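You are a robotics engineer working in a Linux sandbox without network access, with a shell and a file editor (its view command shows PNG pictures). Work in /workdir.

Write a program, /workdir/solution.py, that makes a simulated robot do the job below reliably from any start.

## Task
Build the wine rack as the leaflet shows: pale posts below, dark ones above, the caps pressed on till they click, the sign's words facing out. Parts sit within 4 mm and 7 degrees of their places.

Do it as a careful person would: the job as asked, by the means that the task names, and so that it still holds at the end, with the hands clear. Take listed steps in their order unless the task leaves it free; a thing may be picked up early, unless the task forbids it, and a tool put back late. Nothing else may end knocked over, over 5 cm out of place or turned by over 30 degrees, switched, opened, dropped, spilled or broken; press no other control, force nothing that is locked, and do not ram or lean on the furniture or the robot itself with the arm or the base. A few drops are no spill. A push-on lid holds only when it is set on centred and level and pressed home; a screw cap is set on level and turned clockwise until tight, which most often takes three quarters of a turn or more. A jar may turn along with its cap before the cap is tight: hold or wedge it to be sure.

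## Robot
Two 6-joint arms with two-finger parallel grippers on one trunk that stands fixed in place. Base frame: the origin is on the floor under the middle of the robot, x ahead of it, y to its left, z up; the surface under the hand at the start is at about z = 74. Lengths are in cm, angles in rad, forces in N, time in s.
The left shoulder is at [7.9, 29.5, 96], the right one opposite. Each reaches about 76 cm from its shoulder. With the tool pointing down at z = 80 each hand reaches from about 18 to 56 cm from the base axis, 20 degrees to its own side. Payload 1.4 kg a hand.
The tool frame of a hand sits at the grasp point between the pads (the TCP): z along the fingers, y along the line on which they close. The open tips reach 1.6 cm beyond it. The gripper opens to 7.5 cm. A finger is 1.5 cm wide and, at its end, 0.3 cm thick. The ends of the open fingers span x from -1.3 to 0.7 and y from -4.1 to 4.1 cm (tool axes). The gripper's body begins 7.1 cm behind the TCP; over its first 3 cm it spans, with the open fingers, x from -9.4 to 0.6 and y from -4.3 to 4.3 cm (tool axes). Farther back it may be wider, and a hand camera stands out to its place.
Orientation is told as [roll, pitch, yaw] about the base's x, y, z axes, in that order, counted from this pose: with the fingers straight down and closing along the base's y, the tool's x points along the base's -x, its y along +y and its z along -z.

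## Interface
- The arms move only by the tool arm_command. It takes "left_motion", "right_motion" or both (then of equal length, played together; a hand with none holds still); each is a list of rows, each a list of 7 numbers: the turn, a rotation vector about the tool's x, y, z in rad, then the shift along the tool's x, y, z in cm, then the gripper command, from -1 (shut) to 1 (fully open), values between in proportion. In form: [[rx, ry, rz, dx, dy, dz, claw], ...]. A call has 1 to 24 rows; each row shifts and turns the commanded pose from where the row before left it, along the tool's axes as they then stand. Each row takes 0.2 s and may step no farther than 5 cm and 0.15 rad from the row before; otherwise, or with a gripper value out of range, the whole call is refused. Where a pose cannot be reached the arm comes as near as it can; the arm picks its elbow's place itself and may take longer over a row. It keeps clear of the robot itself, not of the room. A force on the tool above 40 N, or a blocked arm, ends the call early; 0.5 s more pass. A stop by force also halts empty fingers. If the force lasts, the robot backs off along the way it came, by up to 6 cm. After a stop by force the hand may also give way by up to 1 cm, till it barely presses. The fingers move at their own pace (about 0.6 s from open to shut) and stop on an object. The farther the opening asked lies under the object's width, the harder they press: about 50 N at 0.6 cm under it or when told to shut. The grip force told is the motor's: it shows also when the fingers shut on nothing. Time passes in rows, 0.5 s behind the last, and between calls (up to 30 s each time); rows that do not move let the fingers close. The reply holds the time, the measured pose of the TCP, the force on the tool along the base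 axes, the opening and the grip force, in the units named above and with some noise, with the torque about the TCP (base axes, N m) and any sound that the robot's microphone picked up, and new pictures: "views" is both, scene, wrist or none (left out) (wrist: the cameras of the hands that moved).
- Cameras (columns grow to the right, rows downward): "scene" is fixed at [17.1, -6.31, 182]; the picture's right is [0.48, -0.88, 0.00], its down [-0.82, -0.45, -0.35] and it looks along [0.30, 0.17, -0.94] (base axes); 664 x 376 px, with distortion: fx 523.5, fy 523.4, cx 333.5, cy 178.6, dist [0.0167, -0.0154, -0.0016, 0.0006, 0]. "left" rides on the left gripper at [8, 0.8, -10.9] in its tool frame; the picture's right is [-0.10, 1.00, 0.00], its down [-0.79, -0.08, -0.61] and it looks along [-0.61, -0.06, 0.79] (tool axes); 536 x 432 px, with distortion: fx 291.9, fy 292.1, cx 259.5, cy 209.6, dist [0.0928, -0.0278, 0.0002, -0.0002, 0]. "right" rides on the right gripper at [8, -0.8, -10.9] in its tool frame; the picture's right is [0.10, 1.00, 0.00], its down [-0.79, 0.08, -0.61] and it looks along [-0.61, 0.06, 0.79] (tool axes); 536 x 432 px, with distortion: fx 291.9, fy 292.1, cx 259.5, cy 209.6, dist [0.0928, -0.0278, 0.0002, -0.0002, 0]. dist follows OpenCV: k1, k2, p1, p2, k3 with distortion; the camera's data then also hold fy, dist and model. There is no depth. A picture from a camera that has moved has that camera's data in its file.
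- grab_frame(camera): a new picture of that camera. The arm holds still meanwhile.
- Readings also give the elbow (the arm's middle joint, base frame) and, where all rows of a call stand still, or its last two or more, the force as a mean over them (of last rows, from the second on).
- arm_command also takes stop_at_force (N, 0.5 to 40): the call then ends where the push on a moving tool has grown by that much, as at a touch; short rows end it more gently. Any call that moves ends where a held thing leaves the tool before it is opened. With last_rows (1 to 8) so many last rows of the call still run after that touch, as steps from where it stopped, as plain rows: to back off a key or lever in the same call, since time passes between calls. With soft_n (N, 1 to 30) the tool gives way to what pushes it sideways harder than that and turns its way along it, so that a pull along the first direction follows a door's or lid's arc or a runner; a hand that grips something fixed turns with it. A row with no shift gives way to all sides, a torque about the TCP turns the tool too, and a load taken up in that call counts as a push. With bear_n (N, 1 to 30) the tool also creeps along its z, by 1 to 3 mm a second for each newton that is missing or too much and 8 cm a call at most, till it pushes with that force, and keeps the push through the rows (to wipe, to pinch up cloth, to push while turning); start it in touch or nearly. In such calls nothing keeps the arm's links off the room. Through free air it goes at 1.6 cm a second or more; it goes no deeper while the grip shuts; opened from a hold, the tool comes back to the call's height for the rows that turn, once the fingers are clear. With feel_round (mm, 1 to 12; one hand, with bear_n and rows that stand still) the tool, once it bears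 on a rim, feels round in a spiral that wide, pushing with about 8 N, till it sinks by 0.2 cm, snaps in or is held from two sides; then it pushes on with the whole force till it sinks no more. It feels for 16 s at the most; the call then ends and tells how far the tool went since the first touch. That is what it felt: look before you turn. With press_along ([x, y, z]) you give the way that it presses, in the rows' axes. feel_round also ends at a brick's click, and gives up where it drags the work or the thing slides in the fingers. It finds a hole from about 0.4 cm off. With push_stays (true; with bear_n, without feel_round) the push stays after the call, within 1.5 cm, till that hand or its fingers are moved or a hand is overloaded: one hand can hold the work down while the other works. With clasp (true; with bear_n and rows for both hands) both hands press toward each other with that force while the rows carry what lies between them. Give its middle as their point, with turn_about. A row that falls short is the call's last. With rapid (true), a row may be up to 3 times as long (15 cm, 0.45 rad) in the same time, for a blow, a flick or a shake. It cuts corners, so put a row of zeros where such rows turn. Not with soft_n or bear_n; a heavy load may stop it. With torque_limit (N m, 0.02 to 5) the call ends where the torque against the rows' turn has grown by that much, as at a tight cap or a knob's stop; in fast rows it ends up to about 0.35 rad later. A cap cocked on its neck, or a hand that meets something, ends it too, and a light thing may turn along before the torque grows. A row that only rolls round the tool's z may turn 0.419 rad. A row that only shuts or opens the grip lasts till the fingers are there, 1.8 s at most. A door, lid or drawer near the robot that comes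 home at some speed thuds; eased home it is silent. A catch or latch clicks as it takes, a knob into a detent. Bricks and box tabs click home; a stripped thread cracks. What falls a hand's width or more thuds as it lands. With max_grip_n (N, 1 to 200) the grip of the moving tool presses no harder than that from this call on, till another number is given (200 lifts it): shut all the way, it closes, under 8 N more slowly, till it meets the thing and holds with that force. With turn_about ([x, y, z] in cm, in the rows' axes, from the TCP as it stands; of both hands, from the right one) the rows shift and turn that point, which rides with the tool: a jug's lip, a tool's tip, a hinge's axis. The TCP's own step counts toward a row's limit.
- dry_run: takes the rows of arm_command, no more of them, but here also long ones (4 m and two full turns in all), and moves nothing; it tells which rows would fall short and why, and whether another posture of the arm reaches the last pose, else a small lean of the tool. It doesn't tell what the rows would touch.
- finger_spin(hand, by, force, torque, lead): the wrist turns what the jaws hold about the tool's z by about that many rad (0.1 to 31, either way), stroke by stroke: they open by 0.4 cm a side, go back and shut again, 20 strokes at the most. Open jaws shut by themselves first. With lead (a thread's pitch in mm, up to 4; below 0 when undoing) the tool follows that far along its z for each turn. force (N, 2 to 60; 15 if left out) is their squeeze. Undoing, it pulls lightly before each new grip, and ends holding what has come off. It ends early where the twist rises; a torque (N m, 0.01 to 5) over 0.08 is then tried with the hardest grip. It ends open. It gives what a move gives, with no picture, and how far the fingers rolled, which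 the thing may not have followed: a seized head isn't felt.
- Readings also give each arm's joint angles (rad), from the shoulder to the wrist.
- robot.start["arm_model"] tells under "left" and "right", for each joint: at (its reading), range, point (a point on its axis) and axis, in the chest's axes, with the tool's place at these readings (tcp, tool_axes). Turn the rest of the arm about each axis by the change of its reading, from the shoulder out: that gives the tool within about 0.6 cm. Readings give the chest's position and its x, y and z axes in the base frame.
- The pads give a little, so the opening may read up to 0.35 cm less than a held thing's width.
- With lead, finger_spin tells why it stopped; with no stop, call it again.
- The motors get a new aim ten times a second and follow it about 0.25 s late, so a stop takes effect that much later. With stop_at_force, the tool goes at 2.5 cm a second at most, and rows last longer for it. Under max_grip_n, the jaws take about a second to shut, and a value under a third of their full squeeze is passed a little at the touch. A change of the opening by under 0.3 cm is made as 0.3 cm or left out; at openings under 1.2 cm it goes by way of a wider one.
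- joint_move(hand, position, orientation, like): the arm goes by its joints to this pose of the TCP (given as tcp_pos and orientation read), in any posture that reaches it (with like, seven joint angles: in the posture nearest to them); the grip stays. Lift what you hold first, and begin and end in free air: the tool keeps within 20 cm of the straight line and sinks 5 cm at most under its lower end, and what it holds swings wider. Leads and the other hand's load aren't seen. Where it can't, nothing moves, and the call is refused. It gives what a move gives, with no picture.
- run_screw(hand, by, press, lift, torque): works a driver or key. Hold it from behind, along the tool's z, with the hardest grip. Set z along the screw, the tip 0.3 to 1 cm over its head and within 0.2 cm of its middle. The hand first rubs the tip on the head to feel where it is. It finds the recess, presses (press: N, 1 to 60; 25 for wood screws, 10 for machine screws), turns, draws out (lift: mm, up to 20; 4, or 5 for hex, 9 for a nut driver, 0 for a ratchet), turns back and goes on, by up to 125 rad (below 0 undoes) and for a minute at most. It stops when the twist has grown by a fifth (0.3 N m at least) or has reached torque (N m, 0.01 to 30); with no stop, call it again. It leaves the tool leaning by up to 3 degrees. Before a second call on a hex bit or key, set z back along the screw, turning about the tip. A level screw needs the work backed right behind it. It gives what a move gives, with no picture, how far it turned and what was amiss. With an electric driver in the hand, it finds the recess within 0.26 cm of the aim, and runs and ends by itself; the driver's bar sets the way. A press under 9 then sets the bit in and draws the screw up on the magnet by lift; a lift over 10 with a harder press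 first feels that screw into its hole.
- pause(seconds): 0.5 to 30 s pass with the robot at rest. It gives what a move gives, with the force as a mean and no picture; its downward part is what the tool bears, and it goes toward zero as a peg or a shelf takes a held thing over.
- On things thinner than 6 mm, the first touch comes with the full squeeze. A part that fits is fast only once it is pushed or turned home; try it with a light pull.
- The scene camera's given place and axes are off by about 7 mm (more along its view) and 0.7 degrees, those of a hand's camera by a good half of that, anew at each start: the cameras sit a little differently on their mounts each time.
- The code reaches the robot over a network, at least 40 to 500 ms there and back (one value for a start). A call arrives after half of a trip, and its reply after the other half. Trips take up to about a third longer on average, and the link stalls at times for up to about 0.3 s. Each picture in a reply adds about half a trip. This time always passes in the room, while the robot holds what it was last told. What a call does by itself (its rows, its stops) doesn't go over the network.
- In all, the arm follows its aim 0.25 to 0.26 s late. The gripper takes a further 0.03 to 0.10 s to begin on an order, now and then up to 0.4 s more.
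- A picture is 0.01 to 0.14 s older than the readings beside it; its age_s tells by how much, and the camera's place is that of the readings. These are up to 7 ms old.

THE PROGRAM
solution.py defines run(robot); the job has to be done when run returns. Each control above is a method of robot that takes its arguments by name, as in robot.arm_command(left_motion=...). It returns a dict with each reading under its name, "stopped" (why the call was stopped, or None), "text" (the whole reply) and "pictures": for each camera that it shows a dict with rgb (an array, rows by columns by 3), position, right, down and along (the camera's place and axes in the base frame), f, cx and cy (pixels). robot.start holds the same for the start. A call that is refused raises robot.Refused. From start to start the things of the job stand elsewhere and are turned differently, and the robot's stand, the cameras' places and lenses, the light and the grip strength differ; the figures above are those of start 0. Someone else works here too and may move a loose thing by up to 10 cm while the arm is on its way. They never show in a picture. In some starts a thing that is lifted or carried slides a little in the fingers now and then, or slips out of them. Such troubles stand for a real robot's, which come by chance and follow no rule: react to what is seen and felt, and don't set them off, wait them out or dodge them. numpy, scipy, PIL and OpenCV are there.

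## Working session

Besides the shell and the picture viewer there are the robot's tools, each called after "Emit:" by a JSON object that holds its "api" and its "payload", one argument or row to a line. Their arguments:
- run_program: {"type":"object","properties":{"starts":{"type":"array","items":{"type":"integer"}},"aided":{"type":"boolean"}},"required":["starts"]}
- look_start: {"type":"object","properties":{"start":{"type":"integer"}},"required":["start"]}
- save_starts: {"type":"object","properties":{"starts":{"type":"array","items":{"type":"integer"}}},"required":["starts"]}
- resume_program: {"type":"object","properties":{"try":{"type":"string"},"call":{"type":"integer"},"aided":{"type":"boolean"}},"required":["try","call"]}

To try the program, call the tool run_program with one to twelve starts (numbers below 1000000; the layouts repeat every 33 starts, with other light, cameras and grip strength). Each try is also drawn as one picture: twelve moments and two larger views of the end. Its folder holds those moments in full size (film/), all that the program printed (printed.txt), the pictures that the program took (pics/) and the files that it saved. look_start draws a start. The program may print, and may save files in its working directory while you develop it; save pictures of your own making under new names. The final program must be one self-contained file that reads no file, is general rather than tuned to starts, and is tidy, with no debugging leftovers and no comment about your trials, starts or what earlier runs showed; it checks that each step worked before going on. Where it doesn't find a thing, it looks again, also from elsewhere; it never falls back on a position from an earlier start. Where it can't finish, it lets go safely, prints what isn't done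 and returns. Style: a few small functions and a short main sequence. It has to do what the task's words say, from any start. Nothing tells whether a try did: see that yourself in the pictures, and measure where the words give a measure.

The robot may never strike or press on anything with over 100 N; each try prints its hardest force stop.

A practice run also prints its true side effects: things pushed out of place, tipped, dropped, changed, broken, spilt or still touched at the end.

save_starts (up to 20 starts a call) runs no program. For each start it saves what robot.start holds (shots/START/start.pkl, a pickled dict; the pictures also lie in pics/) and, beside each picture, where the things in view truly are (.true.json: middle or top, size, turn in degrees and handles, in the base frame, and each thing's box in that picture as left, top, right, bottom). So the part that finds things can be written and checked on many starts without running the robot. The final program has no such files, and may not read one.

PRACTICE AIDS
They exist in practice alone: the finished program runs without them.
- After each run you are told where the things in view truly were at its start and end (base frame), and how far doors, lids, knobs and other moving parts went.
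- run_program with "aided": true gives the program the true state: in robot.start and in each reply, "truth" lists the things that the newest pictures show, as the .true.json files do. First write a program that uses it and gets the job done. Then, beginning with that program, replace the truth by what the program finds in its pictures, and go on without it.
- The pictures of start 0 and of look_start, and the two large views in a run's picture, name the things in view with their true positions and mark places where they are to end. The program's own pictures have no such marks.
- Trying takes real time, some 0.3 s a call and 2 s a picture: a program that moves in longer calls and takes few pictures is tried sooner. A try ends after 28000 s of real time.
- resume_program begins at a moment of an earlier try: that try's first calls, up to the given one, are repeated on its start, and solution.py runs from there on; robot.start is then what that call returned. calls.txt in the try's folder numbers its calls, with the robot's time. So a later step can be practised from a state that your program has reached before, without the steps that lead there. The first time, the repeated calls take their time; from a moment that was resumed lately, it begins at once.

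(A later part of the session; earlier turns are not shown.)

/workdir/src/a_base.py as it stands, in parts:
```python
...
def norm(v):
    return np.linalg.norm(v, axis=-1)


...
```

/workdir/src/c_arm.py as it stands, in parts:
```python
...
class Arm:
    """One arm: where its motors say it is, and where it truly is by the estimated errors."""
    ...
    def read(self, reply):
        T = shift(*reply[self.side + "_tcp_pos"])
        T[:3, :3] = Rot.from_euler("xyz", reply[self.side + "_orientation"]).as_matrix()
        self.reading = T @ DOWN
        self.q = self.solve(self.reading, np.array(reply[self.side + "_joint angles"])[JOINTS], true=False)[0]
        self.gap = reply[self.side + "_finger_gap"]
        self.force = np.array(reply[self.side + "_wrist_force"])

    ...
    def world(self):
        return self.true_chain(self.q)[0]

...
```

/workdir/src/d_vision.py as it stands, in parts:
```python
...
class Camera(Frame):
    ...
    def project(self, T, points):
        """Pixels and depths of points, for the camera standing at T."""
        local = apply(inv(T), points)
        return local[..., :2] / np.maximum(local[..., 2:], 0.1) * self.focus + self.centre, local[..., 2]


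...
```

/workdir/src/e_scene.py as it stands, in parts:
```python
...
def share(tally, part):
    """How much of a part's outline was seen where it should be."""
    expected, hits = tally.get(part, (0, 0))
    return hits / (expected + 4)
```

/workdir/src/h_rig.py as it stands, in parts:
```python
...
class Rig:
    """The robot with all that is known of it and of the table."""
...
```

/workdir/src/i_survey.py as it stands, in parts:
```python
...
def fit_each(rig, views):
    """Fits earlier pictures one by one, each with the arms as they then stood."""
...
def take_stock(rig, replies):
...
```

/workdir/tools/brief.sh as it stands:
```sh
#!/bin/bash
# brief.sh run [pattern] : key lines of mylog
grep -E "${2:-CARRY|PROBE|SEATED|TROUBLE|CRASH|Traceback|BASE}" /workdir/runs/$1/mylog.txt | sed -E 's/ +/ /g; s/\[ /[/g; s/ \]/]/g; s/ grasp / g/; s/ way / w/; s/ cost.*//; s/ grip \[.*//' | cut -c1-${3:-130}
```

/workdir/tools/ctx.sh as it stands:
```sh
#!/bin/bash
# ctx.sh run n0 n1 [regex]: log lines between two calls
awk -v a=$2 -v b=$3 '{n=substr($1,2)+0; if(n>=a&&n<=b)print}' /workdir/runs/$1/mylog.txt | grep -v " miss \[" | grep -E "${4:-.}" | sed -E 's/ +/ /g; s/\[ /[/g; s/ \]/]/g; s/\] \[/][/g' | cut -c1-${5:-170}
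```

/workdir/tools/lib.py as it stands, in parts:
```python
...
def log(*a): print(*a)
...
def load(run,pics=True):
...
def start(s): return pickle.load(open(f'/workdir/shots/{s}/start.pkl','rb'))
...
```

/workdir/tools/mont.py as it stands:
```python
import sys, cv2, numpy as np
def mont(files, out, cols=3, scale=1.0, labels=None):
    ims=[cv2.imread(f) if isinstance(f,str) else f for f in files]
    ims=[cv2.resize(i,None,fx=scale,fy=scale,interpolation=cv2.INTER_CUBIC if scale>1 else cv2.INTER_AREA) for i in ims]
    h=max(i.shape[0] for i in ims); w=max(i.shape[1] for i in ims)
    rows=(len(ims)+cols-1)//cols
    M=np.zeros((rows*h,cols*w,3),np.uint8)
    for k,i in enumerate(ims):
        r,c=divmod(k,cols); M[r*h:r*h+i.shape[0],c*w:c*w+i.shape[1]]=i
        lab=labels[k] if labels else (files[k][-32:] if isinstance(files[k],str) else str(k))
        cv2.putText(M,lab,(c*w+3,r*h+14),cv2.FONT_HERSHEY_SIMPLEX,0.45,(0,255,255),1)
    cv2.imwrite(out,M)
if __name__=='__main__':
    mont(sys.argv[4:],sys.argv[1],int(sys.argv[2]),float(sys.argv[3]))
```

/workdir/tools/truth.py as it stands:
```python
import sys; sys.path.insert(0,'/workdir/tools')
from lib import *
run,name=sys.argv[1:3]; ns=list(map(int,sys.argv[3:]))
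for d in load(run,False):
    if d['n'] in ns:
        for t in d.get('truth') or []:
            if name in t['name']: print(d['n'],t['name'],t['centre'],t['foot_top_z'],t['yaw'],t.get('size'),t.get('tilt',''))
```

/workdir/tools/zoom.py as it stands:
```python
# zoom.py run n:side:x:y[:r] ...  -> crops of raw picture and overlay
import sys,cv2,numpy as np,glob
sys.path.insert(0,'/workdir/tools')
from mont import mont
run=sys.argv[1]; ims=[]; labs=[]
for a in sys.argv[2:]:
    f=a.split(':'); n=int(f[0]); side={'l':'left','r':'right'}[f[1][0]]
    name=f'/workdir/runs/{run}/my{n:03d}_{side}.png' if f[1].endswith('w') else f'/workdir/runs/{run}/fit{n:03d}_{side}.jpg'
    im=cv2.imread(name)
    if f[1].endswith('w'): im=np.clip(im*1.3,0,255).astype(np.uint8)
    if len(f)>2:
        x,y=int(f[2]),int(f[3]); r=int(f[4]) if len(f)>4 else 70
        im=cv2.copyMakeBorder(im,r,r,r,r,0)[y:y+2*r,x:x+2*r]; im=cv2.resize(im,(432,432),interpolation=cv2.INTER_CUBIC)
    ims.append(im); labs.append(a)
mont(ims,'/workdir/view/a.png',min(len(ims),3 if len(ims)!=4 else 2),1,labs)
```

Emit:
{"api": "run_program", "payload": {
  "starts": [17,20,31,28],
  "aided": true
}}

```text
start 17: the program ran to its end; ended at 1814 s after 859 calls; force stops 0; side effects: none; picture: runs/026_start17/film.png
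truly, at the start (base frame, cm): rack base middle [37.1, 4.8, 77.0], turned 168.0 degrees; scalloped rail middle [28.4, 46.7, 75.4], turned -91.0 degrees; scalloped rail middle [56.5, 39.6, 75.4], turned -89.0 degrees; scalloped rail middle [35.9, 40.9, 75.4], turned -92.0 degrees; scalloped rail middle [41.5, 40.7, 75.4], turned -89.0 degrees; scalloped rail middle [46.7, 42.7, 75.4], turned -92.0 degrees; scalloped rail middle [52.0, 42.5, 75.4], turned -90.0 degrees; dark post middle [52.3, -17.2, 80.6], turned -90.0 degrees; dark post middle [52.4, -22.4, 80.6], turned -90.0 degrees; dark post middle [52.4, -27.6, 80.6], turned -90.0 degrees; dark post middle [52.4, -32.8, 80.6], turned -90.0 degrees; pale post middle [46.3, -17.2, 80.6], turned -90.0 degrees; pale post middle [46.4, -22.4, 80.6], turned -90.0 degrees; pale post middle [46.4, -27.6, 80.6], turned -90.0 degrees; pale post middle [46.4, -32.8, 80.6], turned -90.0 degrees; slate sign middle [24.3, -24.9, 76.5], turned -81.0 degrees
truly, at the end (base frame, cm): rack base middle [37.1, 4.8, 77.0], turned 168.0 degrees; scalloped rail middle [38.0, 9.4, 77.2], turned 168.0 degrees; scalloped rail middle [35.7, -2.4, 97.6], turned 168.0 degrees; scalloped rail middle [35.7, -2.3, 77.2], turned 168.0 degrees; scalloped rail middle [38.1, 9.4, 87.4], turned 168.0 degrees; scalloped rail middle [35.7, -2.4, 87.4], turned 168.0 degrees; scalloped rail middle [38.0, 9.4, 97.6], turned 168.0 degrees; dark post middle [22.0, 0.5, 94.6], turned -40.0 degrees; dark post middle [24.3, 12.3, 94.6], turned -60.0 degrees; dark post middle [49.4, -5.2, 94.6], turned -161.0 degrees; dark post middle [51.7, 6.6, 94.6], turned -101.0 degrees; pale post middle [51.8, 6.6, 84.4], turned 19.0 degrees; pale post middle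 [49.4, -5.2, 84.4], turned 138.0 degrees; pale post middle [22.0, 0.4, 84.4], turned 59.0 degrees; pale post middle [24.3, 12.2, 84.4], turned 78.0 degrees; slate sign middle [38.7, 13.2, 77.9], turned 169.0 degrees
Not done: a pose was out of reach

start 20: the program ran to its end; ended at 1193 s after 507 calls; force stops 0; side effects: none; picture: runs/026_start20/film.png
truly, at the start (base frame, cm): rack base middle [39.8, 12.1, 77.0], turned 167.0 degrees; scalloped rail middle [20.6, 45.4, 75.4], turned -92.0 degrees; scalloped rail middle [30.2, 50.3, 75.4], turned -90.0 degrees; scalloped rail middle [35.0, 45.7, 75.4], turned -91.0 degrees; scalloped rail middle [51.6, 50.2, 75.4], turned -91.0 degrees; scalloped rail middle [57.2, 48.8, 75.4], turned 90.0 degrees; scalloped rail middle [41.4, 49.3, 75.4], turned 97.0 degrees; dark post middle [50.0, -11.7, 80.6], turned -90.0 degrees; dark post middle [50.0, -16.9, 80.6], turned -90.0 degrees; dark post middle [50.0, -22.1, 80.6], turned -90.0 degrees; dark post middle [50.0, -27.3, 80.6], turned -90.0 degrees; pale post middle [44.0, -11.7, 80.6], turned -90.0 degrees; pale post middle [44.0, -16.9, 80.6], turned -90.0 degrees; pale post middle [44.0, -22.1, 80.6], turned -90.0 degrees; pale post middle [44.0, -27.3, 80.6], turned -90.0 degrees; slate sign middle [23.9, -20.2, 76.5], turned -114.0 degrees
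truly, at the end (base frame, cm): rack base middle [39.8, 12.1, 77.0], turned 167.0 degrees; scalloped rail middle [40.9, 16.6, 77.2], turned 167.0 degrees; scalloped rail middle [38.1, 5.0, 77.2], turned 167.0 degrees; scalloped rail middle [40.9, 16.7, 87.4], turned 167.0 degrees; scalloped rail middle [40.9, 16.7, 97.6], turned 167.0 degrees; scalloped rail middle [38.1, 5.0, 97.6], turned -13.0 degrees; scalloped rail middle [38.1, 5.0, 87.4], turned -13.0 degrees; dark post middle [54.5, 13.5, 94.6], turned -24.0 degrees; dark post middle [51.7, 1.8, 94.6], turned -25.0 degrees; dark post middle [27.3, 19.9, 94.6], turned 56.0 degrees; dark post middle [24.4, 8.2, 94.6], turned 117.0 degrees; pale post middle [54.5, 13.4, 84.4], turned 16.0 degrees; pale post middle [51.7, 1.8, 84.4], turned -25.0 degrees; pale post middle [27.2, 19.9, 84.4], turned 96.0 degrees; pale post middle [24.4, 8.2, 84.4], turned 136.0 degrees; slate sign middle [41.7, 20.4, 77.9], turned 167.0 degrees

start 31: the program ran to its end; ended at 1193 s after 486 calls; force stops 0; side effects: none; picture: runs/026_start31/film.png
truly, at the start (base frame, cm): rack base middle [38.1, 12.2, 77.0], turned -174.0 degrees; scalloped rail middle [23.0, 47.5, 75.4], turned -99.0 degrees; scalloped rail middle [31.2, 41.3, 75.4], turned -91.0 degrees; scalloped rail middle [36.3, 46.6, 75.4], turned -92.0 degrees; scalloped rail middle [40.8, 47.5, 75.4], turned -90.0 degrees; scalloped rail middle [47.1, 43.1, 75.4], turned -97.0 degrees; scalloped rail middle [56.0, 45.3, 75.4], turned 91.0 degrees; dark post middle [47.3, -12.7, 80.6], turned -89.0 degrees; dark post middle [47.4, -17.9, 80.6], turned -89.0 degrees; dark post middle [47.6, -23.1, 80.6], turned -89.0 degrees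; dark post middle [47.7, -28.3, 80.6], turned -89.0 degrees; pale post middle [41.3, -12.9, 80.6], turned -89.0 degrees; pale post middle [41.4, -18.1, 80.6], turned -89.0 degrees; pale post middle [41.6, -23.3, 80.6], turned -89.0 degrees; pale post middle [41.7, -28.5, 80.6], turned -89.0 degrees; slate sign middle [23.2, -15.2, 76.5], turned -72.0 degrees
truly, at the end (base frame, cm): rack base middle [34.0, 3.2, 77.0], turned -173.0 degrees; scalloped rail middle [33.4, 7.8, 77.2], turned -173.0 degrees; scalloped rail middle [34.9, -4.1, 77.2], turned -173.0 degrees; scalloped rail middle [33.4, 7.8, 87.4], turned -173.0 degrees; scalloped rail middle [34.9, -4.0, 87.4], turned -173.0 degrees; scalloped rail middle [33.3, 7.8, 97.6], turned -173.0 degrees; scalloped rail middle [34.9, -4.1, 97.6], turned 7.0 degrees; dark post middle [47.2, 9.5, 94.6], turned -62.0 degrees; dark post middle [48.8, -2.3, 94.6], turned -141.0 degrees; pale post middle [47.3, 9.5, 84.4], turned 39.0 degrees; pale post middle [48.8, -2.4, 84.4], turned -1.0 degrees; slate sign middle [32.8, 11.7, 77.9], turned -173.0 degrees; brass cap middle [48.8, -2.3, 100.2], turned -34.0 degrees; brass cap middle [47.2, 9.5, 100.2], turned 59.0 degrees; brass cap middle [19.5, 6.1, 100.2], turned 77.0 degrees; brass cap middle [20.9, -5.8, 100.2], turned -99.0 degrees

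start 28: the program ran to its end; ended at 1248 s after 548 calls; force stops 0; side effects: none; picture: runs/026_start28/film.png
truly, at the start (base frame, cm): rack base middle [40.5, 12.5, 77.0], turned -86.0 degrees; scalloped rail middle [26.9, 48.4, 75.4], turned 103.0 degrees; scalloped rail middle [34.6, 47.5, 75.4], turned -90.0 degrees; scalloped rail middle [39.9, 49.0, 75.4], turned -90.0 degrees; scalloped rail middle [44.8, 50.1, 75.4], turned -90.0 degrees; scalloped rail middle [50.4, 49.5, 75.4], turned 85.0 degrees; scalloped rail middle [59.9, 35.5, 75.4], turned -80.0 degrees; dark post middle [58.2, -14.7, 80.6], turned -90.0 degrees; dark post middle [58.2, -19.9, 80.6], turned -90.0 degrees; dark post middle [58.2, -25.1, 80.6], turned -90.0 degrees; dark post middle [58.2, -30.3, 80.6], turned -90.0 degrees; pale post middle [52.2, -14.7, 80.6], turned -90.0 degrees; pale post middle [52.2, -19.9, 80.6], turned -90.0 degrees; pale post middle [52.2, -25.1, 80.6], turned -90.0 degrees; pale post middle [52.2, -30.3, 80.6], turned -90.0 degrees; slate sign middle [38.1, -19.0, 76.5], turned -109.0 degrees
truly, at the end (base frame, cm): rack base middle [40.7, 6.3, 77.0], turned -74.0 degrees; scalloped rail middle [47.7, 8.3, 77.2], turned -74.0 degrees; scalloped rail middle [36.2, 4.9, 77.2], turned 106.0 degrees; scalloped rail middle [47.7, 8.3, 87.4], turned 106.0 degrees; scalloped rail middle [36.2, 4.9, 87.4], turned 106.0 degrees; scalloped rail middle [47.7, 8.3, 97.6], turned -74.0 degrees; scalloped rail middle [36.2, 4.9, 97.6], turned -74.0 degrees; dark post middle [40.1, -8.5, 94.6], turned -25.0 degrees; dark post middle [32.3, 18.4, 94.6], turned -104.0 degrees; dark post middle [51.7, -5.2, 94.6], turned -104.0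 degrees; dark post middle [43.9, 21.8, 94.6], turned -43.0 degrees; pale post middle [43.8, 21.7, 84.4], turned 36.0 degrees; pale post middle [51.6, -5.2, 84.4], turned 15.0 degrees; pale post middle [32.3, 18.4, 84.4], turned 55.0 degrees; pale post middle [40.1, -8.5, 84.4], turned 15.0 degrees; slate sign middle [32.5, 3.8, 77.9], turned -74.0 degrees
```

```bash
cd /workdir; for r in runs/026_*; do echo == $r; tail -3 $r/printed.txt | cut -c1-200; tools/brief.sh ${r#runs/} "TROUBLE|Traceback|SALVAGE|DELIVER|EXAMINED|ASIDE|GONE|BASE" 130; grep -c click $r/mylog.txt; done; grep -B3 -m2 TROUBLE view/f2.txt | cut -c1-150
```

```text
== runs/026_start17
Not done: a pose was out of reach
[19 35s] BASE [37.32 5.05] 169.19 to [37.32 5.05] 169.19 37.55
[27 82s] TROUBLE stopped in row 13 (left hand): the held thing left the tool; the commanded pose is now the measured one
[43 124s] EXAMINED sign 0.18 [16.81 1.33 83.74] x [-0.01 1. 0.] z [-0.05 -0. 1.]
[49 144s] EXAMINED sign 0.04 [15.69 0.73 84.8] x [0.65 0.75 0.12] z [0.75 -0.66 0.04]
[59 178s] EXAMINED sign 0.74 [32.15 -12.57 76.06] x [-0.62 -0.79 -0.] z [-0.01 0. 1.]
[175 404s] TROUBLE stopped in row 8 (right hand): the held thing left the tool; the commanded pose is now the measured one
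[190 438s] EXAMINED pale post 0.47 [43.66 -9.3 76.23] x [-0.07 0.33 -0.94] z [-0.18 0.92 0.34]
[190 438s] SALVAGE pale post left 2.20 28 2.03 True 15
[193 450s] TROUBLE the pale post is not where it was
[209 487s] EXAMINED pale post 0.49 [43.5 -8.66 76.52] x [-0.05 0.36 -0.93] z [-0.19 0.91 0.36]
[209 487s] SALVAGE pale post left 2.20 28 2.36 True 21
[216 504s] DELIVER pale post left 0.33
[611 1289s] TROUBLE the cap does not go on
[614 1294s] DELIVER cap right 1.54
[646 1348s] TROUBLE the cap does not go on
[649 1354s] DELIVER cap right 1.55
[688 1420s] TROUBLE the cap does not go on
[691 1425s] ASIDE cap [52.2 -41.] tilt 0.00
[701 1444s] TROUBLE the cap is not where it was
[715 1475s] EXAMINED cap 0.94 [51.85 -40.64 75.11] x [0.06 0. -1.] z [1. -0. 0.06]
[715 1475s] SALVAGE cap right 2.20 23 10.62 False 4
[722 1488s] DELIVER cap right inf
[722 1488s] ASIDE cap [31.2 -13.] tilt 66.00
[739 1528s] EXAMINED cap 0.97 [31.07 -12.68 75.04] x [-0.03 0.05 -1.] z [-0.51 0.86 0.06]
[739 1528s] SALVAGE cap right 2.20 23 10.42 False 6
[746 1544s] DELIVER cap right inf
[746 1544s] ASIDE cap [31.2 -13.] tilt 66.00
[763 1583s] EXAMINED cap 0.97 [31.16 -12.74 75.05] x [-0.01 0.03 -1.] z [-0.45 0.89 0.03]
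[763 1583s] SALVAGE cap right 2.20 24 12.27 False 5
[770 1601s] DELIVER cap right inf
[770 1601s] ASIDE cap [31.2 -13.] tilt 78.00
[787 1638s] EXAMINED cap 0.94 [31.06 -12.96 75.08] x [-0.05 0.08 -0.99] z [-0.53 0.84 0.1]
[787 1638s] SALVAGE cap right 2.20 6 10.43 False 5
[795 1658s] DELIVER cap right inf
[795 1658s] ASIDE cap [24.2 -13.] tilt 68.00
[813 1699s] EXAMINED cap 0.96 [23.99 -12.91 75.12] x [-0.03 -0.01 -1.] z [-1. 0.04 0.03]
[813 1699s] SALVAGE cap left 2.20 22 12.06 False 2
[818 1721s] TROUBLE a pose was out of reach
[825 1736s] SALVAGE cap left 2.20 22 13.15 False 1
[831 1752s] TROUBLE a pose was out of reach
[840 1768s] SALVAGE cap left 2.20 22 14.87 False 1
[845 1783s] TROUBLE a pose was out of reach
[854 1800s] SALVAGE cap left 2.20 22 14.98 False 1
[859 1814s] TROUBLE a pose was out of reach
3
== runs/026_start20
[19 42s] BASE [39.8 12.41] 165.98 to [39.8 12.41] 165.98 38.72
4
== runs/026_start28
[19 41s] BASE [41.74 12.59] -86.46 to [42. 6.] -74.46 25.14
4
== runs/026_start31
[19 43s] BASE [38.32 12.42] -173.26 to [34. 3.] -173.26 41.60
4
viewpoint left 6.8 [-90.  37.] 36.0 1.0
move left 1 [34.04 34.96 97.47]
CARRY pale post [ 51.98 -36.83  74.8 ] to [37.19 -8.73 78.6 ] right grasp 2 way 0 cost 0.4 0.2
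TROUBLE the right arm finds no free way
```

```bash
cd /workdir; tools/ctx.sh 026_start17 560 650 "CARRY|gripped|look:|PROBE|push|SEATED|TROUBLE|viewpoint" 165 | head -50
```

```text
[561 1199s] push 18 [-1. -2.9 -0.3] heard: snap
[562 1200s] SEATED? [[0.16 0.11 0.14][0.16 0.11 0.14]] share 0.80 click grip [0.2 -0. 0.1 0. -0.02 -0.]
[564 1203s] CARRY cap [39.27 -37.82 74.] to [22.19 0.27 99.] right grasp 2 way 13 cost 1.70 1.65
[569 1214s] gripped cap 2.06 [0.04 -0.12 -0.03 0. 0. 0.]
[571 1221s] viewpoint left 4.95 [-60. 25.] 36.00 1.00
[574 1227s] look: change [[-0.17 -0.14 -0.][-0.17 -0.14 -0.]] share 0.52 grip [0.17 0. -0.08 -0. 0. 0.]
[576 1230s] look: change [[-0.01 -0. 0.01][-0.01 -0. 0.01]] share 0.68 grip [0.19 0. -0.11 -0. 0. 0.]
[581 1239s] PROBE cap 0 [[0.04 0.4 1.44][0.04 0.4 1.44]][0. 0.]
[584 1244s] PROBE cap 1 [[0.05 0.38 1.41][0.05 0.38 1.41]][0. 0.]
[587 1249s] PROBE cap 2 [[0.03 0.24 1.43][0.03 0.24 1.43]][0.01 -0.07]
[588 1250s] look: change [[0.04 -0.11 0.03][0.04 -0.11 0.03]] share 0.61 grip [0.19 0.01 -0.11 -0. 0. 0.]
[590 1254s] PROBE cap 3 [[0.07 0.4 1.47][0.07 0.4 1.47]][0.06 0.08]
[593 1259s] PROBE cap 4 [[0.16 0.37 1.42][0.16 0.37 1.42]][-0.12 -0.02]
[596 1264s] PROBE cap 5 [[0.17 0.27 1.46][0.17 0.27 1.46]][0.12 -0.08]
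[597 1265s] look: change [[-0.01 -0.11 0.05][-0.01 -0.11 0.05]] share 0.70 grip [0.21 0.01 -0.11 -0. -0.01 0.]
[599 1269s] PROBE cap 6 [[0.11 0.3 1.4][0.11 0.3 1.4]][-0.04 0.15]
[602 1274s] PROBE cap 7 [[0.03 0.37 1.44][0.03 0.37 1.44]][-0.08 -0.15]
[605 1279s] PROBE cap 8 [[0.15 0.63 1.46][0.15 0.63 1.46]][0.17 0.06]
[606 1280s] look: change [[-0.04 -0.04 0.02][-0.04 -0.04 0.02]] share 0.64 grip [0.2 0.01 -0.1 -0. -0.01 0.]
[611 1289s] PROBE cap 9 [[0.22 0.45 1.41][0.22 0.45 1.41]][-0.18 0.08]
[611 1289s] TROUBLE the cap does not go on
[615 1295s] viewpoint left 4.73 [-60. 25.] 36.00 1.00
[618 1302s] look: change [[0.02 -0.06 -0.04][0.02 -0.06 -0.04]] share 0.63 grip [0.21 0.01 -0.11 -0. -0.01 0.]
[620 1306s] PROBE cap 0 [[0.16 0.4 1.43][0.16 0.4 1.43]][0. 0.]
[622 1309s] PROBE cap 1 [[0.04 0.48 1.42][0.04 0.48 1.42]][0. 0.]
[625 1314s] PROBE cap 2 [[0.15 0.45 1.43][0.15 0.45 1.43]][0.01 -0.07]
[626 1315s] look: change [[0. -0.06 0.03][0. -0.06 0.03]] share 0.62 grip [0.22 0.01 -0.11 -0. -0.01 0.]
[628 1319s] PROBE cap 3 [[0.12 0.33 1.44][0.12 0.33 1.44]][0.06 0.08]
[630 1322s] PROBE cap 4 [[0.1 0.3 1.42][0.1 0.3 1.42]][-0.12 -0.02]
[632 1326s] PROBE cap 5 [[0.13 0.4 1.45][0.13 0.4 1.45]][0.12 -0.08]
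[633 1327s] look: change [[0.01 -0.06 0.03][0.01 -0.06 0.03]] share 0.73 grip [0.22 0.01 -0.12 0. -0.01 0.]
[635 1330s] PROBE cap 6 [[0.06 0.38 1.43][0.06 0.38 1.43]][-0.04 0.15]
[640 1339s] PROBE cap 7 [[0.05 0.45 1.43][0.05 0.45 1.43]][-0.08 -0.15]
[642 1342s] PROBE cap 8 [[0.15 0.47 1.48][0.15 0.47 1.48]][0.17 0.06]
[643 1343s] look: change [[-0.02 -0.04 0.01][-0.02 -0.04 0.01]] share 0.67 grip [0.22 0.01 -0.12 0. -0.01 0.]
[646 1348s] PROBE cap 9 [[0.02 0.25 1.44][0.02 0.25 1.44]][-0.18 0.08]
[646 1348s] TROUBLE the cap does not go on
[650 1355s] viewpoint left 4.79 [-60. 25.] 36.00 1.00
```

```bash
cd /workdir; python3 tools/zoom.py 026_start17 576:l 576:r 597:l 576:lw:260:120:60 576:rw:260:150:70 597:lw:260:120:60; python3 tools/truth.py 026_start17 cap 568 576 597 | cut -c1-100;python3 tools/truth.py 026_start17 "dark post" 576 | cut -c1-100; python3 - <<'E'
import sys; sys.path.insert(0,'tools')
from lib import *
L=load('026_start17',False)
for d in L[576:590]: print(d['n'],[l[:130] for l in d['text'].splitlines() if 'reach' in l or 'heard' in l], d['right_tcp_pos'],d['right_wrist_force'],d['right_joint angles'])
E
```

```text
576 dark post [21.9, 0.4, 94.6] [88.8, 100.4] -40.0 [2.2, 2.2, 11.6] 0
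576 dark post [24.3, 12.3, 94.6] [88.8, 100.4] -60.0 [2.2, 2.2, 11.6] 0
576 dark post [49.4, -5.1, 94.6] [88.8, 100.4] -161.0 [2.2, 2.2, 11.6] 0
576 dark post [51.7, 6.6, 94.6] [88.8, 100.4] -101.0 [2.2, 2.2, 11.6] 0
576 [] [22.46, -0.1, 102.94] [1.6, 2.2, 0.9] [1.075, 0.241, 0.0, 1.342, 1.354, 1.724, 0.559]
577 [] [22.58, -0.13, 102.92] [0.9, 2.2, 0.6] [1.073, 0.237, 0.0, 1.347, 1.347, 1.728, 0.562]
578 [] [22.36, 0.0, 102.89] [0.9, 2.5, 0.7] [1.08, 0.248, 0.0, 1.332, 1.363, 1.73, 0.562]
579 [] [22.43, 0.02, 102.89] [1.0, 2.1, 1.7] [1.075, 0.241, 0.0, 1.344, 1.351, 1.723, 0.564]
580 [] [22.48, -0.07, 103.06] [1.1, 0.9, 0.8] [1.077, 0.241, 0.0, 1.337, 1.356, 1.728, 0.562]
581 [] [22.46, 0.22, 102.56] [0.3, 1.1, 6.9] [1.08, 0.197, 0.0, 1.414, 1.274, 1.728, 0.562]
582 [] [22.42, -0.15, 102.72] [1.9, 2.0, 1.1] [1.075, 0.236, 0.0, 1.354, 1.346, 1.726, 0.56]
583 [] [22.5, -0.08, 103.02] [0.9, 1.2, -0.3] [1.075, 0.241, 0.0, 1.337, 1.358, 1.728, 0.564]
584 [] [22.49, 0.21, 102.53] [0.4, 1.5, 7.1] [1.077, 0.206, 0.0, 1.403, 1.285, 1.721, 0.56]
585 [] [22.41, 0.05, 102.86] [0.9, 1.7, 1.4] [1.075, 0.248, 0.0, 1.333, 1.358, 1.721, 0.56]
586 [] [22.46, 0.01, 102.84] [1.0, 1.7, -0.3] [1.075, 0.25, 0.0, 1.333, 1.36, 1.724, 0.564]
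587 [] [22.48, 0.14, 102.55] [0.7, 1.1, 6.3] [1.077, 0.204, 0.0, 1.405, 1.286, 1.724, 0.564]
588 [] [22.48, 0.14, 102.55] [-0.1, 1.2, 6.5] [1.077, 0.202, 0.0, 1.405, 1.286, 1.724, 0.564]
589 [] [22.38, -0.13, 102.72] [1.1, 1.9, 0.1] [1.077, 0.237, 0.0, 1.353, 1.347, 1.726, 0.559]
```

View /workdir/view/a.png

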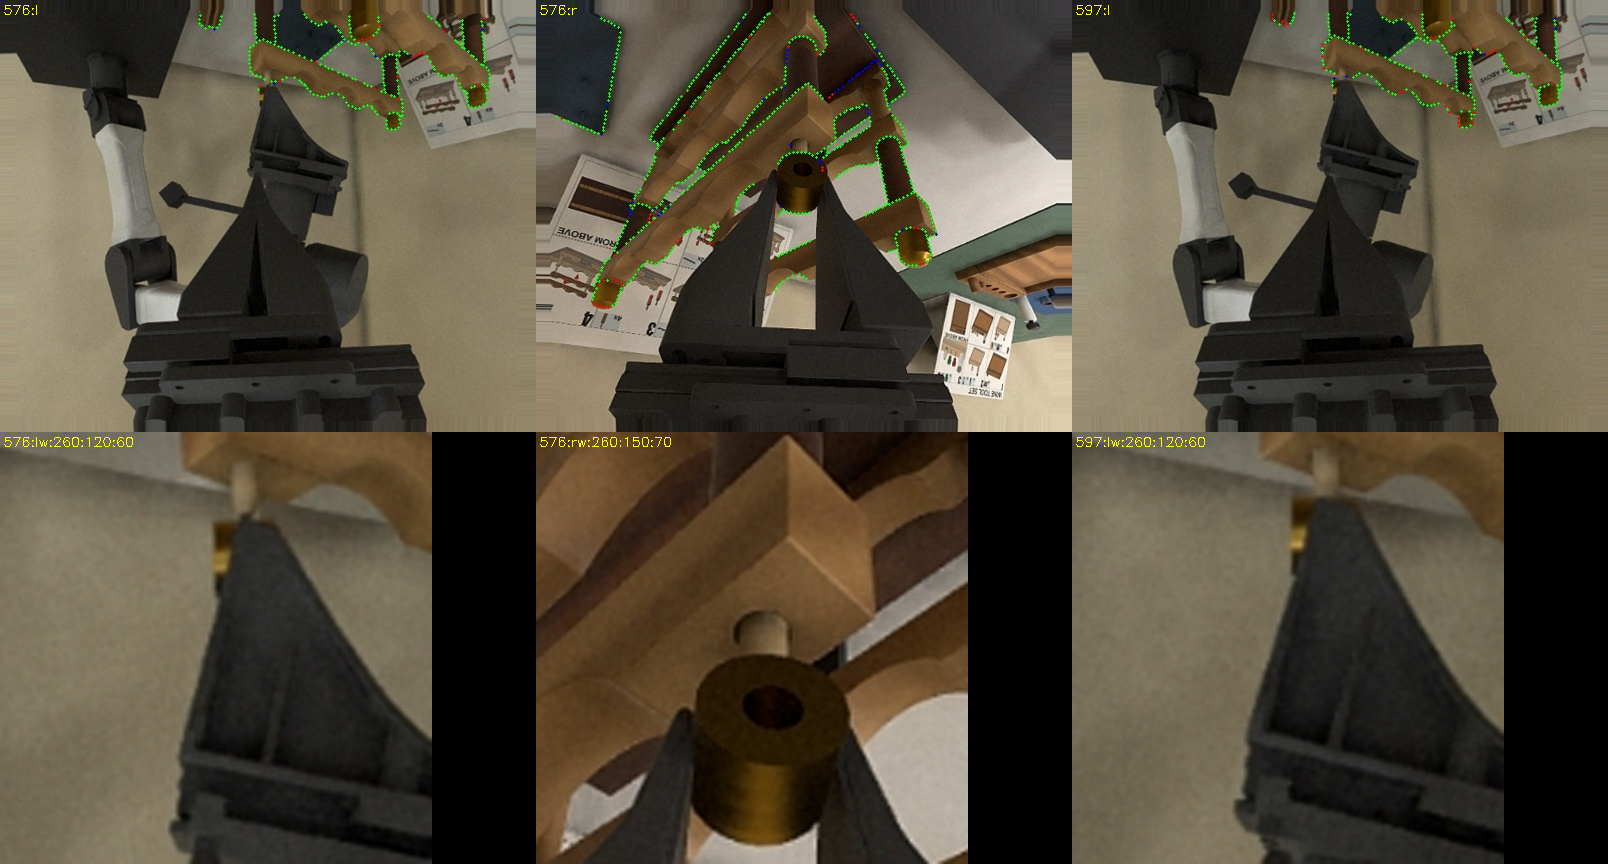

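```bash
cd /workdir; tools/brief.sh 026_start17 "CARRY cap|found" 260 | cut -c1-100; cat > tools/crops.py <<'E'
# crops.py run x y z [half_cm] : crops of all fitted pictures around a point (by the readings only, rough)
import sys; sys.path.insert(0,'/workdir/tools')
from lib import *
run=sys.argv[1]; P=np.array(list(map(float,sys.argv[2:5]))); half=float(sys.argv[5]); n0,n1=map(int,sys.argv[6:8]); maxn=int(sys.argv[8]) if len(sys.argv)>8 else 12
est={}
with open(f'/workdir/runs/{run}/est.pkl','rb') as f:
    while True:
        try: e=pickle.load(f); est[e[0]]=e
        except EOFError: break
S=start(int(run.split('start')[1])%33) if False else None
L=load(run,False); d0=L[0]; d0['pictures']={c:{**p,'rgb':np.zeros((432,536,3))} for c,p in d0['pics'].items()}
arms=[Arm(s,d0) for s in('left','right')]; out=[]
for d in L:
    if not n0<=d['n']<=n1: continue
    e=est[min(est,key=lambda n:abs(n-d['n']))]
    for a,(err,cam,_) in zip(arms,e[2]):
        if a.side in d['pics']:
            a.errors,a.camera.T=err,cam; a.read(d); px,z=a.camera.project(a.camera.world(),P)
            if z>5 and 10<px[0]<526 and 10<px[1]<(200 if abs(px[0]-260)<100 else 330):
                im=cv2.remap(cv2.imread(f"/workdir/runs/{run}/"+d['pics'][a.side]['file']),*a.camera.lens,cv2.INTER_CUBIC); r=half*292/z[0]
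                M=np.array([[r/100,0,px[0]-r],[0,r/100,px[1]-r]]); c=cv2.warpAffine(im,M,(200,200),flags=cv2.INTER_CUBIC|cv2.WARP_INVERSE_MAP)
                out.append((z[0],d['n'],a.side[0],np.clip(c*1.3,0,255).astype(np.uint8)))
out=sorted(sorted(out,key=lambda o:o[0])[:maxn],key=lambda o:o[1])
mont([o[3] for o in out],'/workdir/view/a.png',6,1,[f'{o[1]}{o[2]} {o[0]:.0f}' for o in out]); print(len(out))
E
python3 tools/crops.py 026_start17 39.3 -37.8 75 5 0 570 12
```

```text
[19 35s] found [('mat', [47.0, -25.0], (0.79)), ('rail', [36.0, 41.0], (0.94)), ('rail', [28.0, 47.0
[19 35s] found [('pale post', [47.0, -17.0], (0.9))]
[19 35s] found []
[19 35s] found []
[19 35s] found []
[19 35s] found []
[19 35s] found []
[470 1025s] CARRY cap [51.61 -10.76 73.98] to [52.11 6.9 99.02] right g5 w5
[519 1117s] CARRY cap [32.63 -26.45 74.01] to [49.85 -4.96 98.99] right g4 w14
[541 1159s] CARRY cap [40.15 -40.7 74.] to [24.5 12.18 99.] right g3 w14
[564 1203s] CARRY cap [39.27 -37.82 74.] to [22.19 0.27 99.] right g2 w13
[699 1440s] CARRY cap [51.93 -40.71 74.] to [22.19 0.3 99.01] right g2 w13Traceback (most recent call last):
  File "/workdir/tools/crops.py", line 20, in <module>
    im=cv2.remap(cv2.imread(f"/workdir/runs/{run}/"+d['pics'][a.side]['file']),*a.camera.lens,cv2.INTER_CUBIC); r=half*292/z[0]
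                                                                                                                           ~^^^
IndexError: too many indices for array: array is 0-dimensional, but 1 were indexed
```

View /workdir/view/a.png

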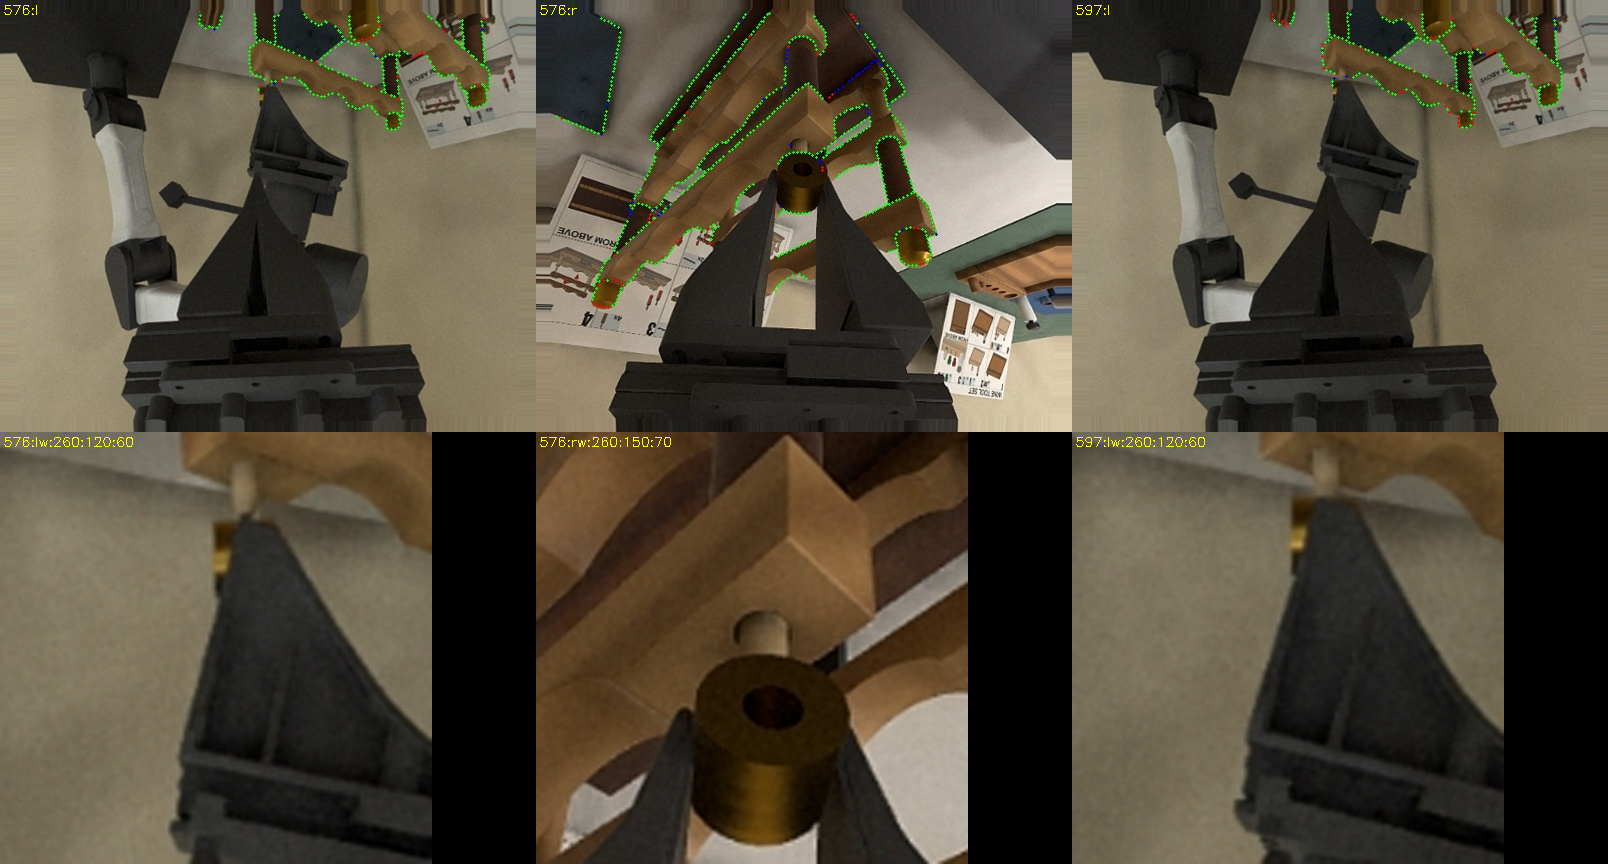

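```bash
cd /workdir; sed -i 's/z\[0\]/float(z)/g' tools/crops.py; python3 tools/crops.py 026_start17 39.3 -37.8 75 5 0 570 12
```

```text
12
```

View /workdir/view/a.png

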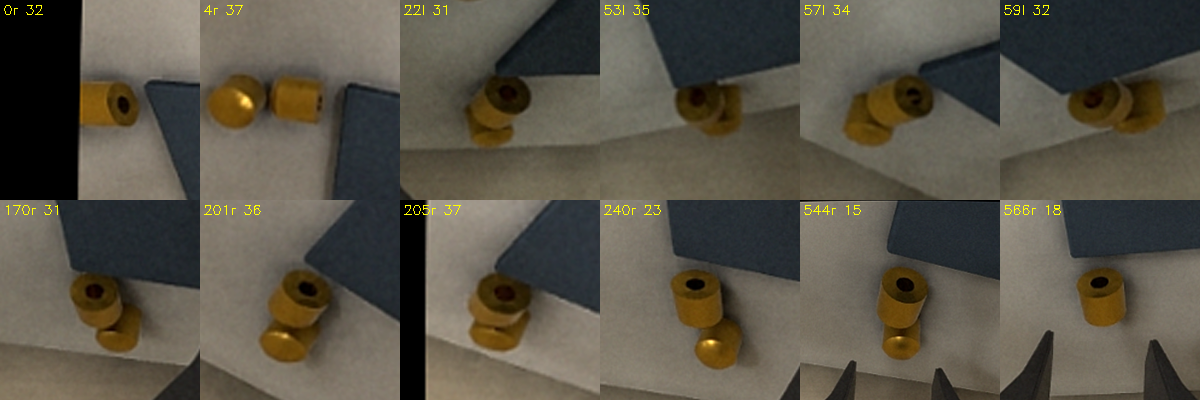

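```bash
cd /workdir; cat > tools/t15.py <<'E'
import sys; sys.path.insert(0,'/workdir/tools')
from lib import *
import re
for run in sorted(os.listdir('/workdir/runs')):
    if run<'019' or not os.path.exists(f'/workdir/runs/{run}/est.pkl'): continue
    est={}
    with open(f'/workdir/runs/{run}/est.pkl','rb') as f:
        while True:
            try: e=pickle.load(f); est[e[0]]=e
            except EOFError: break
    out=[]
    txt=open(f'/workdir/runs/{run}/mylog.txt').read()
    for m in re.finditer(r'\[(\d+) \d+s\] CARRY cap \[\s*(\S+)\s+(\S+)',txt):
        n=int(m[1]); P=np.array([float(m[2]),float(m[3])]); k=min([k for k in est if k>n],default=None)
        if k:
            c=min([p for p in est[k][1] if p[0]=='cap'],key=lambda p:norm(p[1][:2,3]-P))
            if c[3] is not None: out.append('%d/%d'%(c[3][1],c[3][0]))
    f=re.findall(r"\('cap', \[(\S+), (\S+)\], \((\S+)\)\)",txt)
    print(run,' '.join(out),'| tour',[x[2] for x in f])
E
python3 tools/t15.py; cat tools/t10.py
```

```text
020_start0 30/34 33/35 35/35 30/34 34/36 35/35 | tour ['0.88', '0.9', '0.93', '0.9', '0.37', '0.26', '0.5']
020_start1 29/31 31/34 32/34 34/34 36/37 16/36 18/36 | tour ['0.84', '0.86', '0.92', '0.52', '0.1', '0.44']
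020_start10 34/34 33/34 32/34 34/34 | tour ['0.94', '0.86', '0.92', '0.92']
020_start19 33/34 24/31 | tour ['0.89', '0.9', '0.85', '0.79']
020_start3 40/40 32/35 36/36 27/30 | tour ['0.88', '0.72', '0.93', '0.85']
020_start4 26/32 | tour ['0.91', '0.89', '0.92', '0.93']
020_start6  | tour ['0.82', '0.91', '0.89', '0.56']
020_start9 37/37 30/34 29/34 0/33 31/33 | tour ['0.83', '0.9', '0.4', '0.81', '0.64', '0.88']
025_start0 28/33 31/35 37/37 33/35 33/35 | tour ['0.87', '0.88', '0.91', '0.9']
025_start19 32/33 30/31 35/37 32/33 33/34 | tour ['0.88', '0.85', '0.92', '0.88']
025_start4 26/32 35/35 34/34 34/35 34/35 | tour ['0.89', '0.89', '0.92', '0.92']
025_start6 35/35 38/39 31/33 39/39 | tour ['0.83', '0.89', '0.9', '0.62']
026_start17 36/36 37/37 24/24 29/36 11/36 | tour ['0.93', '0.86', '0.8', '0.53']
026_start20 33/35 36/36 31/34 37/37 | tour ['0.87', '0.9', '0.83', '0.77']
026_start28 34/34 34/34 36/36 32/34 32/35 | tour ['0.87', '0.88', '0.93', '0.84']
026_start31 35/35 35/36 32/36 28/29 33/34 | tour ['0.93', '0.9', '0.93', '0.93']
# survey over all logged tours
import sys; sys.path.insert(0,'/workdir/tools')
from lib import *
import lib,types
def quiet(*a):
    if a[0]=='found':
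        low=[f'{k[:2]}{p[0]:.0f},{p[1]:.0f}:{s:.2f}' for k,p,s in a[1] if s<.62]
        if low: print(' |',*low,end='')
    else: print(' base %.2f %.2f'%tuple(a[1]),end='')
lib.log=quiet
runs=sys.argv[1:] or sorted(os.path.basename(d) for p in('018_*','019_*','017_*','016_start4','016_start32','008_start12','008_start13','008_start15','008_start2','008_start23','008_start29','008_start30','008_start7') for d in glob.glob('/workdir/runs/'+p))
for run in runs:
    L=[];d=f'/workdir/runs/{run}'
    with open(d+'/log.pkl','rb') as f:
        while len(L)<7:
            n,name,kw,r=pickle.load(f)
            if n==0 or r['pics']: r['pictures']={c:{**p,'rgb':cv2.imread(d+'/'+p['file'])[...,::-1].copy()} for c,p in r['pics'].items()}; L.append(r)
    rig=Rig(types.SimpleNamespace(start=L[0])); t=time.time(); s=int(run.split('start')[1])%33; print(s,end='')
    take_stock(rig,L[1:7]); print('  MISSING %s'%[p.kind for p in rig.missing] if rig.missing else '','%.0fs'%(time.time()-t),flush=True)
    if not rig.missing: pickle.dump(dict(parts=[(p.kind,p.T) for p in rig.scene.parts],edges=rig.edges),open(f'/workdir/view/layout{s}.pkl','wb'))
```

```bash
cd /workdir; cat > tools/t16.py <<'E'
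# survey over all logged tours; crops of doubtful caps
import sys; sys.path.insert(0,'/workdir/tools')
from lib import *
import lib,types
lib.log=lambda *a:None
runs={}
for d in sorted(glob.glob('/workdir/runs/0*_start*')):
    r=os.path.basename(d)
    if os.path.exists(d+'/log.pkl') and (r>='017' or r[:3] in('016','008')) and len(glob.glob(d+'/my*.png'))>=15 and r[:3] not in('021','022','023','024'): runs[int(r.split('start')[1])%33]=r
ims=[];labs=[]
for s in map(int,sys.argv[2:]):
    run=runs[s]; L=[];d=f'/workdir/runs/{run}'
    with open(d+'/log.pkl','rb') as f:
        while len(L)<7:
            n,name,kw,r=pickle.load(f)
            if n==0 or r['pics']: r['pictures']={c:{**p,'rgb':cv2.imread(d+'/'+p['file'])[...,::-1].copy()} for c,p in r['pics'].items()}; L.append(r)
    rig=Rig(types.SimpleNamespace(start=L[0])); got=[]; fm=lib.find_missing
    lib.find_missing=lambda rig,v:(got.append(v),fm(rig,v)); take_stock(rig,L[1:7]); lib.find_missing=fm
    views=got[0]; tally=fit_each(rig,views); print(s,run,[p.kind for p in rig.missing],end=' ')
    for p in rig.scene.parts:
        if share(tally,p)<.78 and p.kind=='cap':
            print('%.0f,%.0f:%.2f'%(*p.T[:2,3],share(tally,p)),end=' '); out=[]
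            for v in views:
                px,z=v.camera.project(v.T,p.T[:3,3]+(0,0,1))
                if z>5 and 8<px[0]<528 and 8<px[1]<424 and not v.blind[int(px[1]),int(px[0])]:
                    r=3*292/z; M=np.array([[r/60,0,px[0]-r],[0,r/60,px[1]-r]]); out.append((z,np.clip(1.4*cv2.warpAffine(v.rgb[...,::-1],M,(120,120),flags=cv2.INTER_CUBIC|cv2.WARP_INVERSE_MAP),0,255).astype(np.uint8)))
            for z,c in (sorted(out,key=lambda o:o[0])+[(0,np.zeros((120,120,3),np.uint8))]*3)[:3]: ims.append(c); labs.append('%d %.2f'%(s,share(tally,p)))
    print(flush=True)
pickle.dump((ims,labs),open(f'/workdir/view/caps{sys.argv[1]}.pkl','wb'))
E
cd tools; (OMP_NUM_THREADS=1 python3 t16.py a $(seq 0 16) > ../view/f1.txt 2>&1 &); OMP_NUM_THREADS=1 timeout 570 python3 t16.py b $(seq 17 32) | awk 'NF>3'; sleep 20; awk 'NF>3' ../view/f1.txt; python3 - <<'E'
import pickle,sys
from mont import mont
A=[pickle.load(open(f'/workdir/view/caps{k}.pkl','rb')) for k in 'ab']
mont(A[0][0]+A[1][0],'/workdir/view/a.png',12,1,A[0][1]+A[1][1])
E
```

```text
17 026_start17 [] 39,-38:0.51 
19 025_start19 [] 58,-11:0.78 
20 026_start20 [] 53,-35:0.78 
24 019_start24 [] 37,-34:0.64 35,-13:0.70 
29 008_start29 [] 28,-24:0.59 63,-32:0.72 
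30 008_start30 [] 61,-39:0.64 
32 016_start32 [] 67,-22:0.69 
1 020_start1 [] 49,-30:0.54 
2 008_start2 [] 45,-36:0.73 
5 018_start5 [] 24,-38:0.66 23,-19:0.64 
6 025_start6 [] 60,-28:0.77 
8 018_start8 [] 24,-20:0.74 
9 020_start9 [] 28,-32:0.78 
13 008_start13 [] 33,-16:0.56 
15 008_start15 [] 26,-37:0.69 
```

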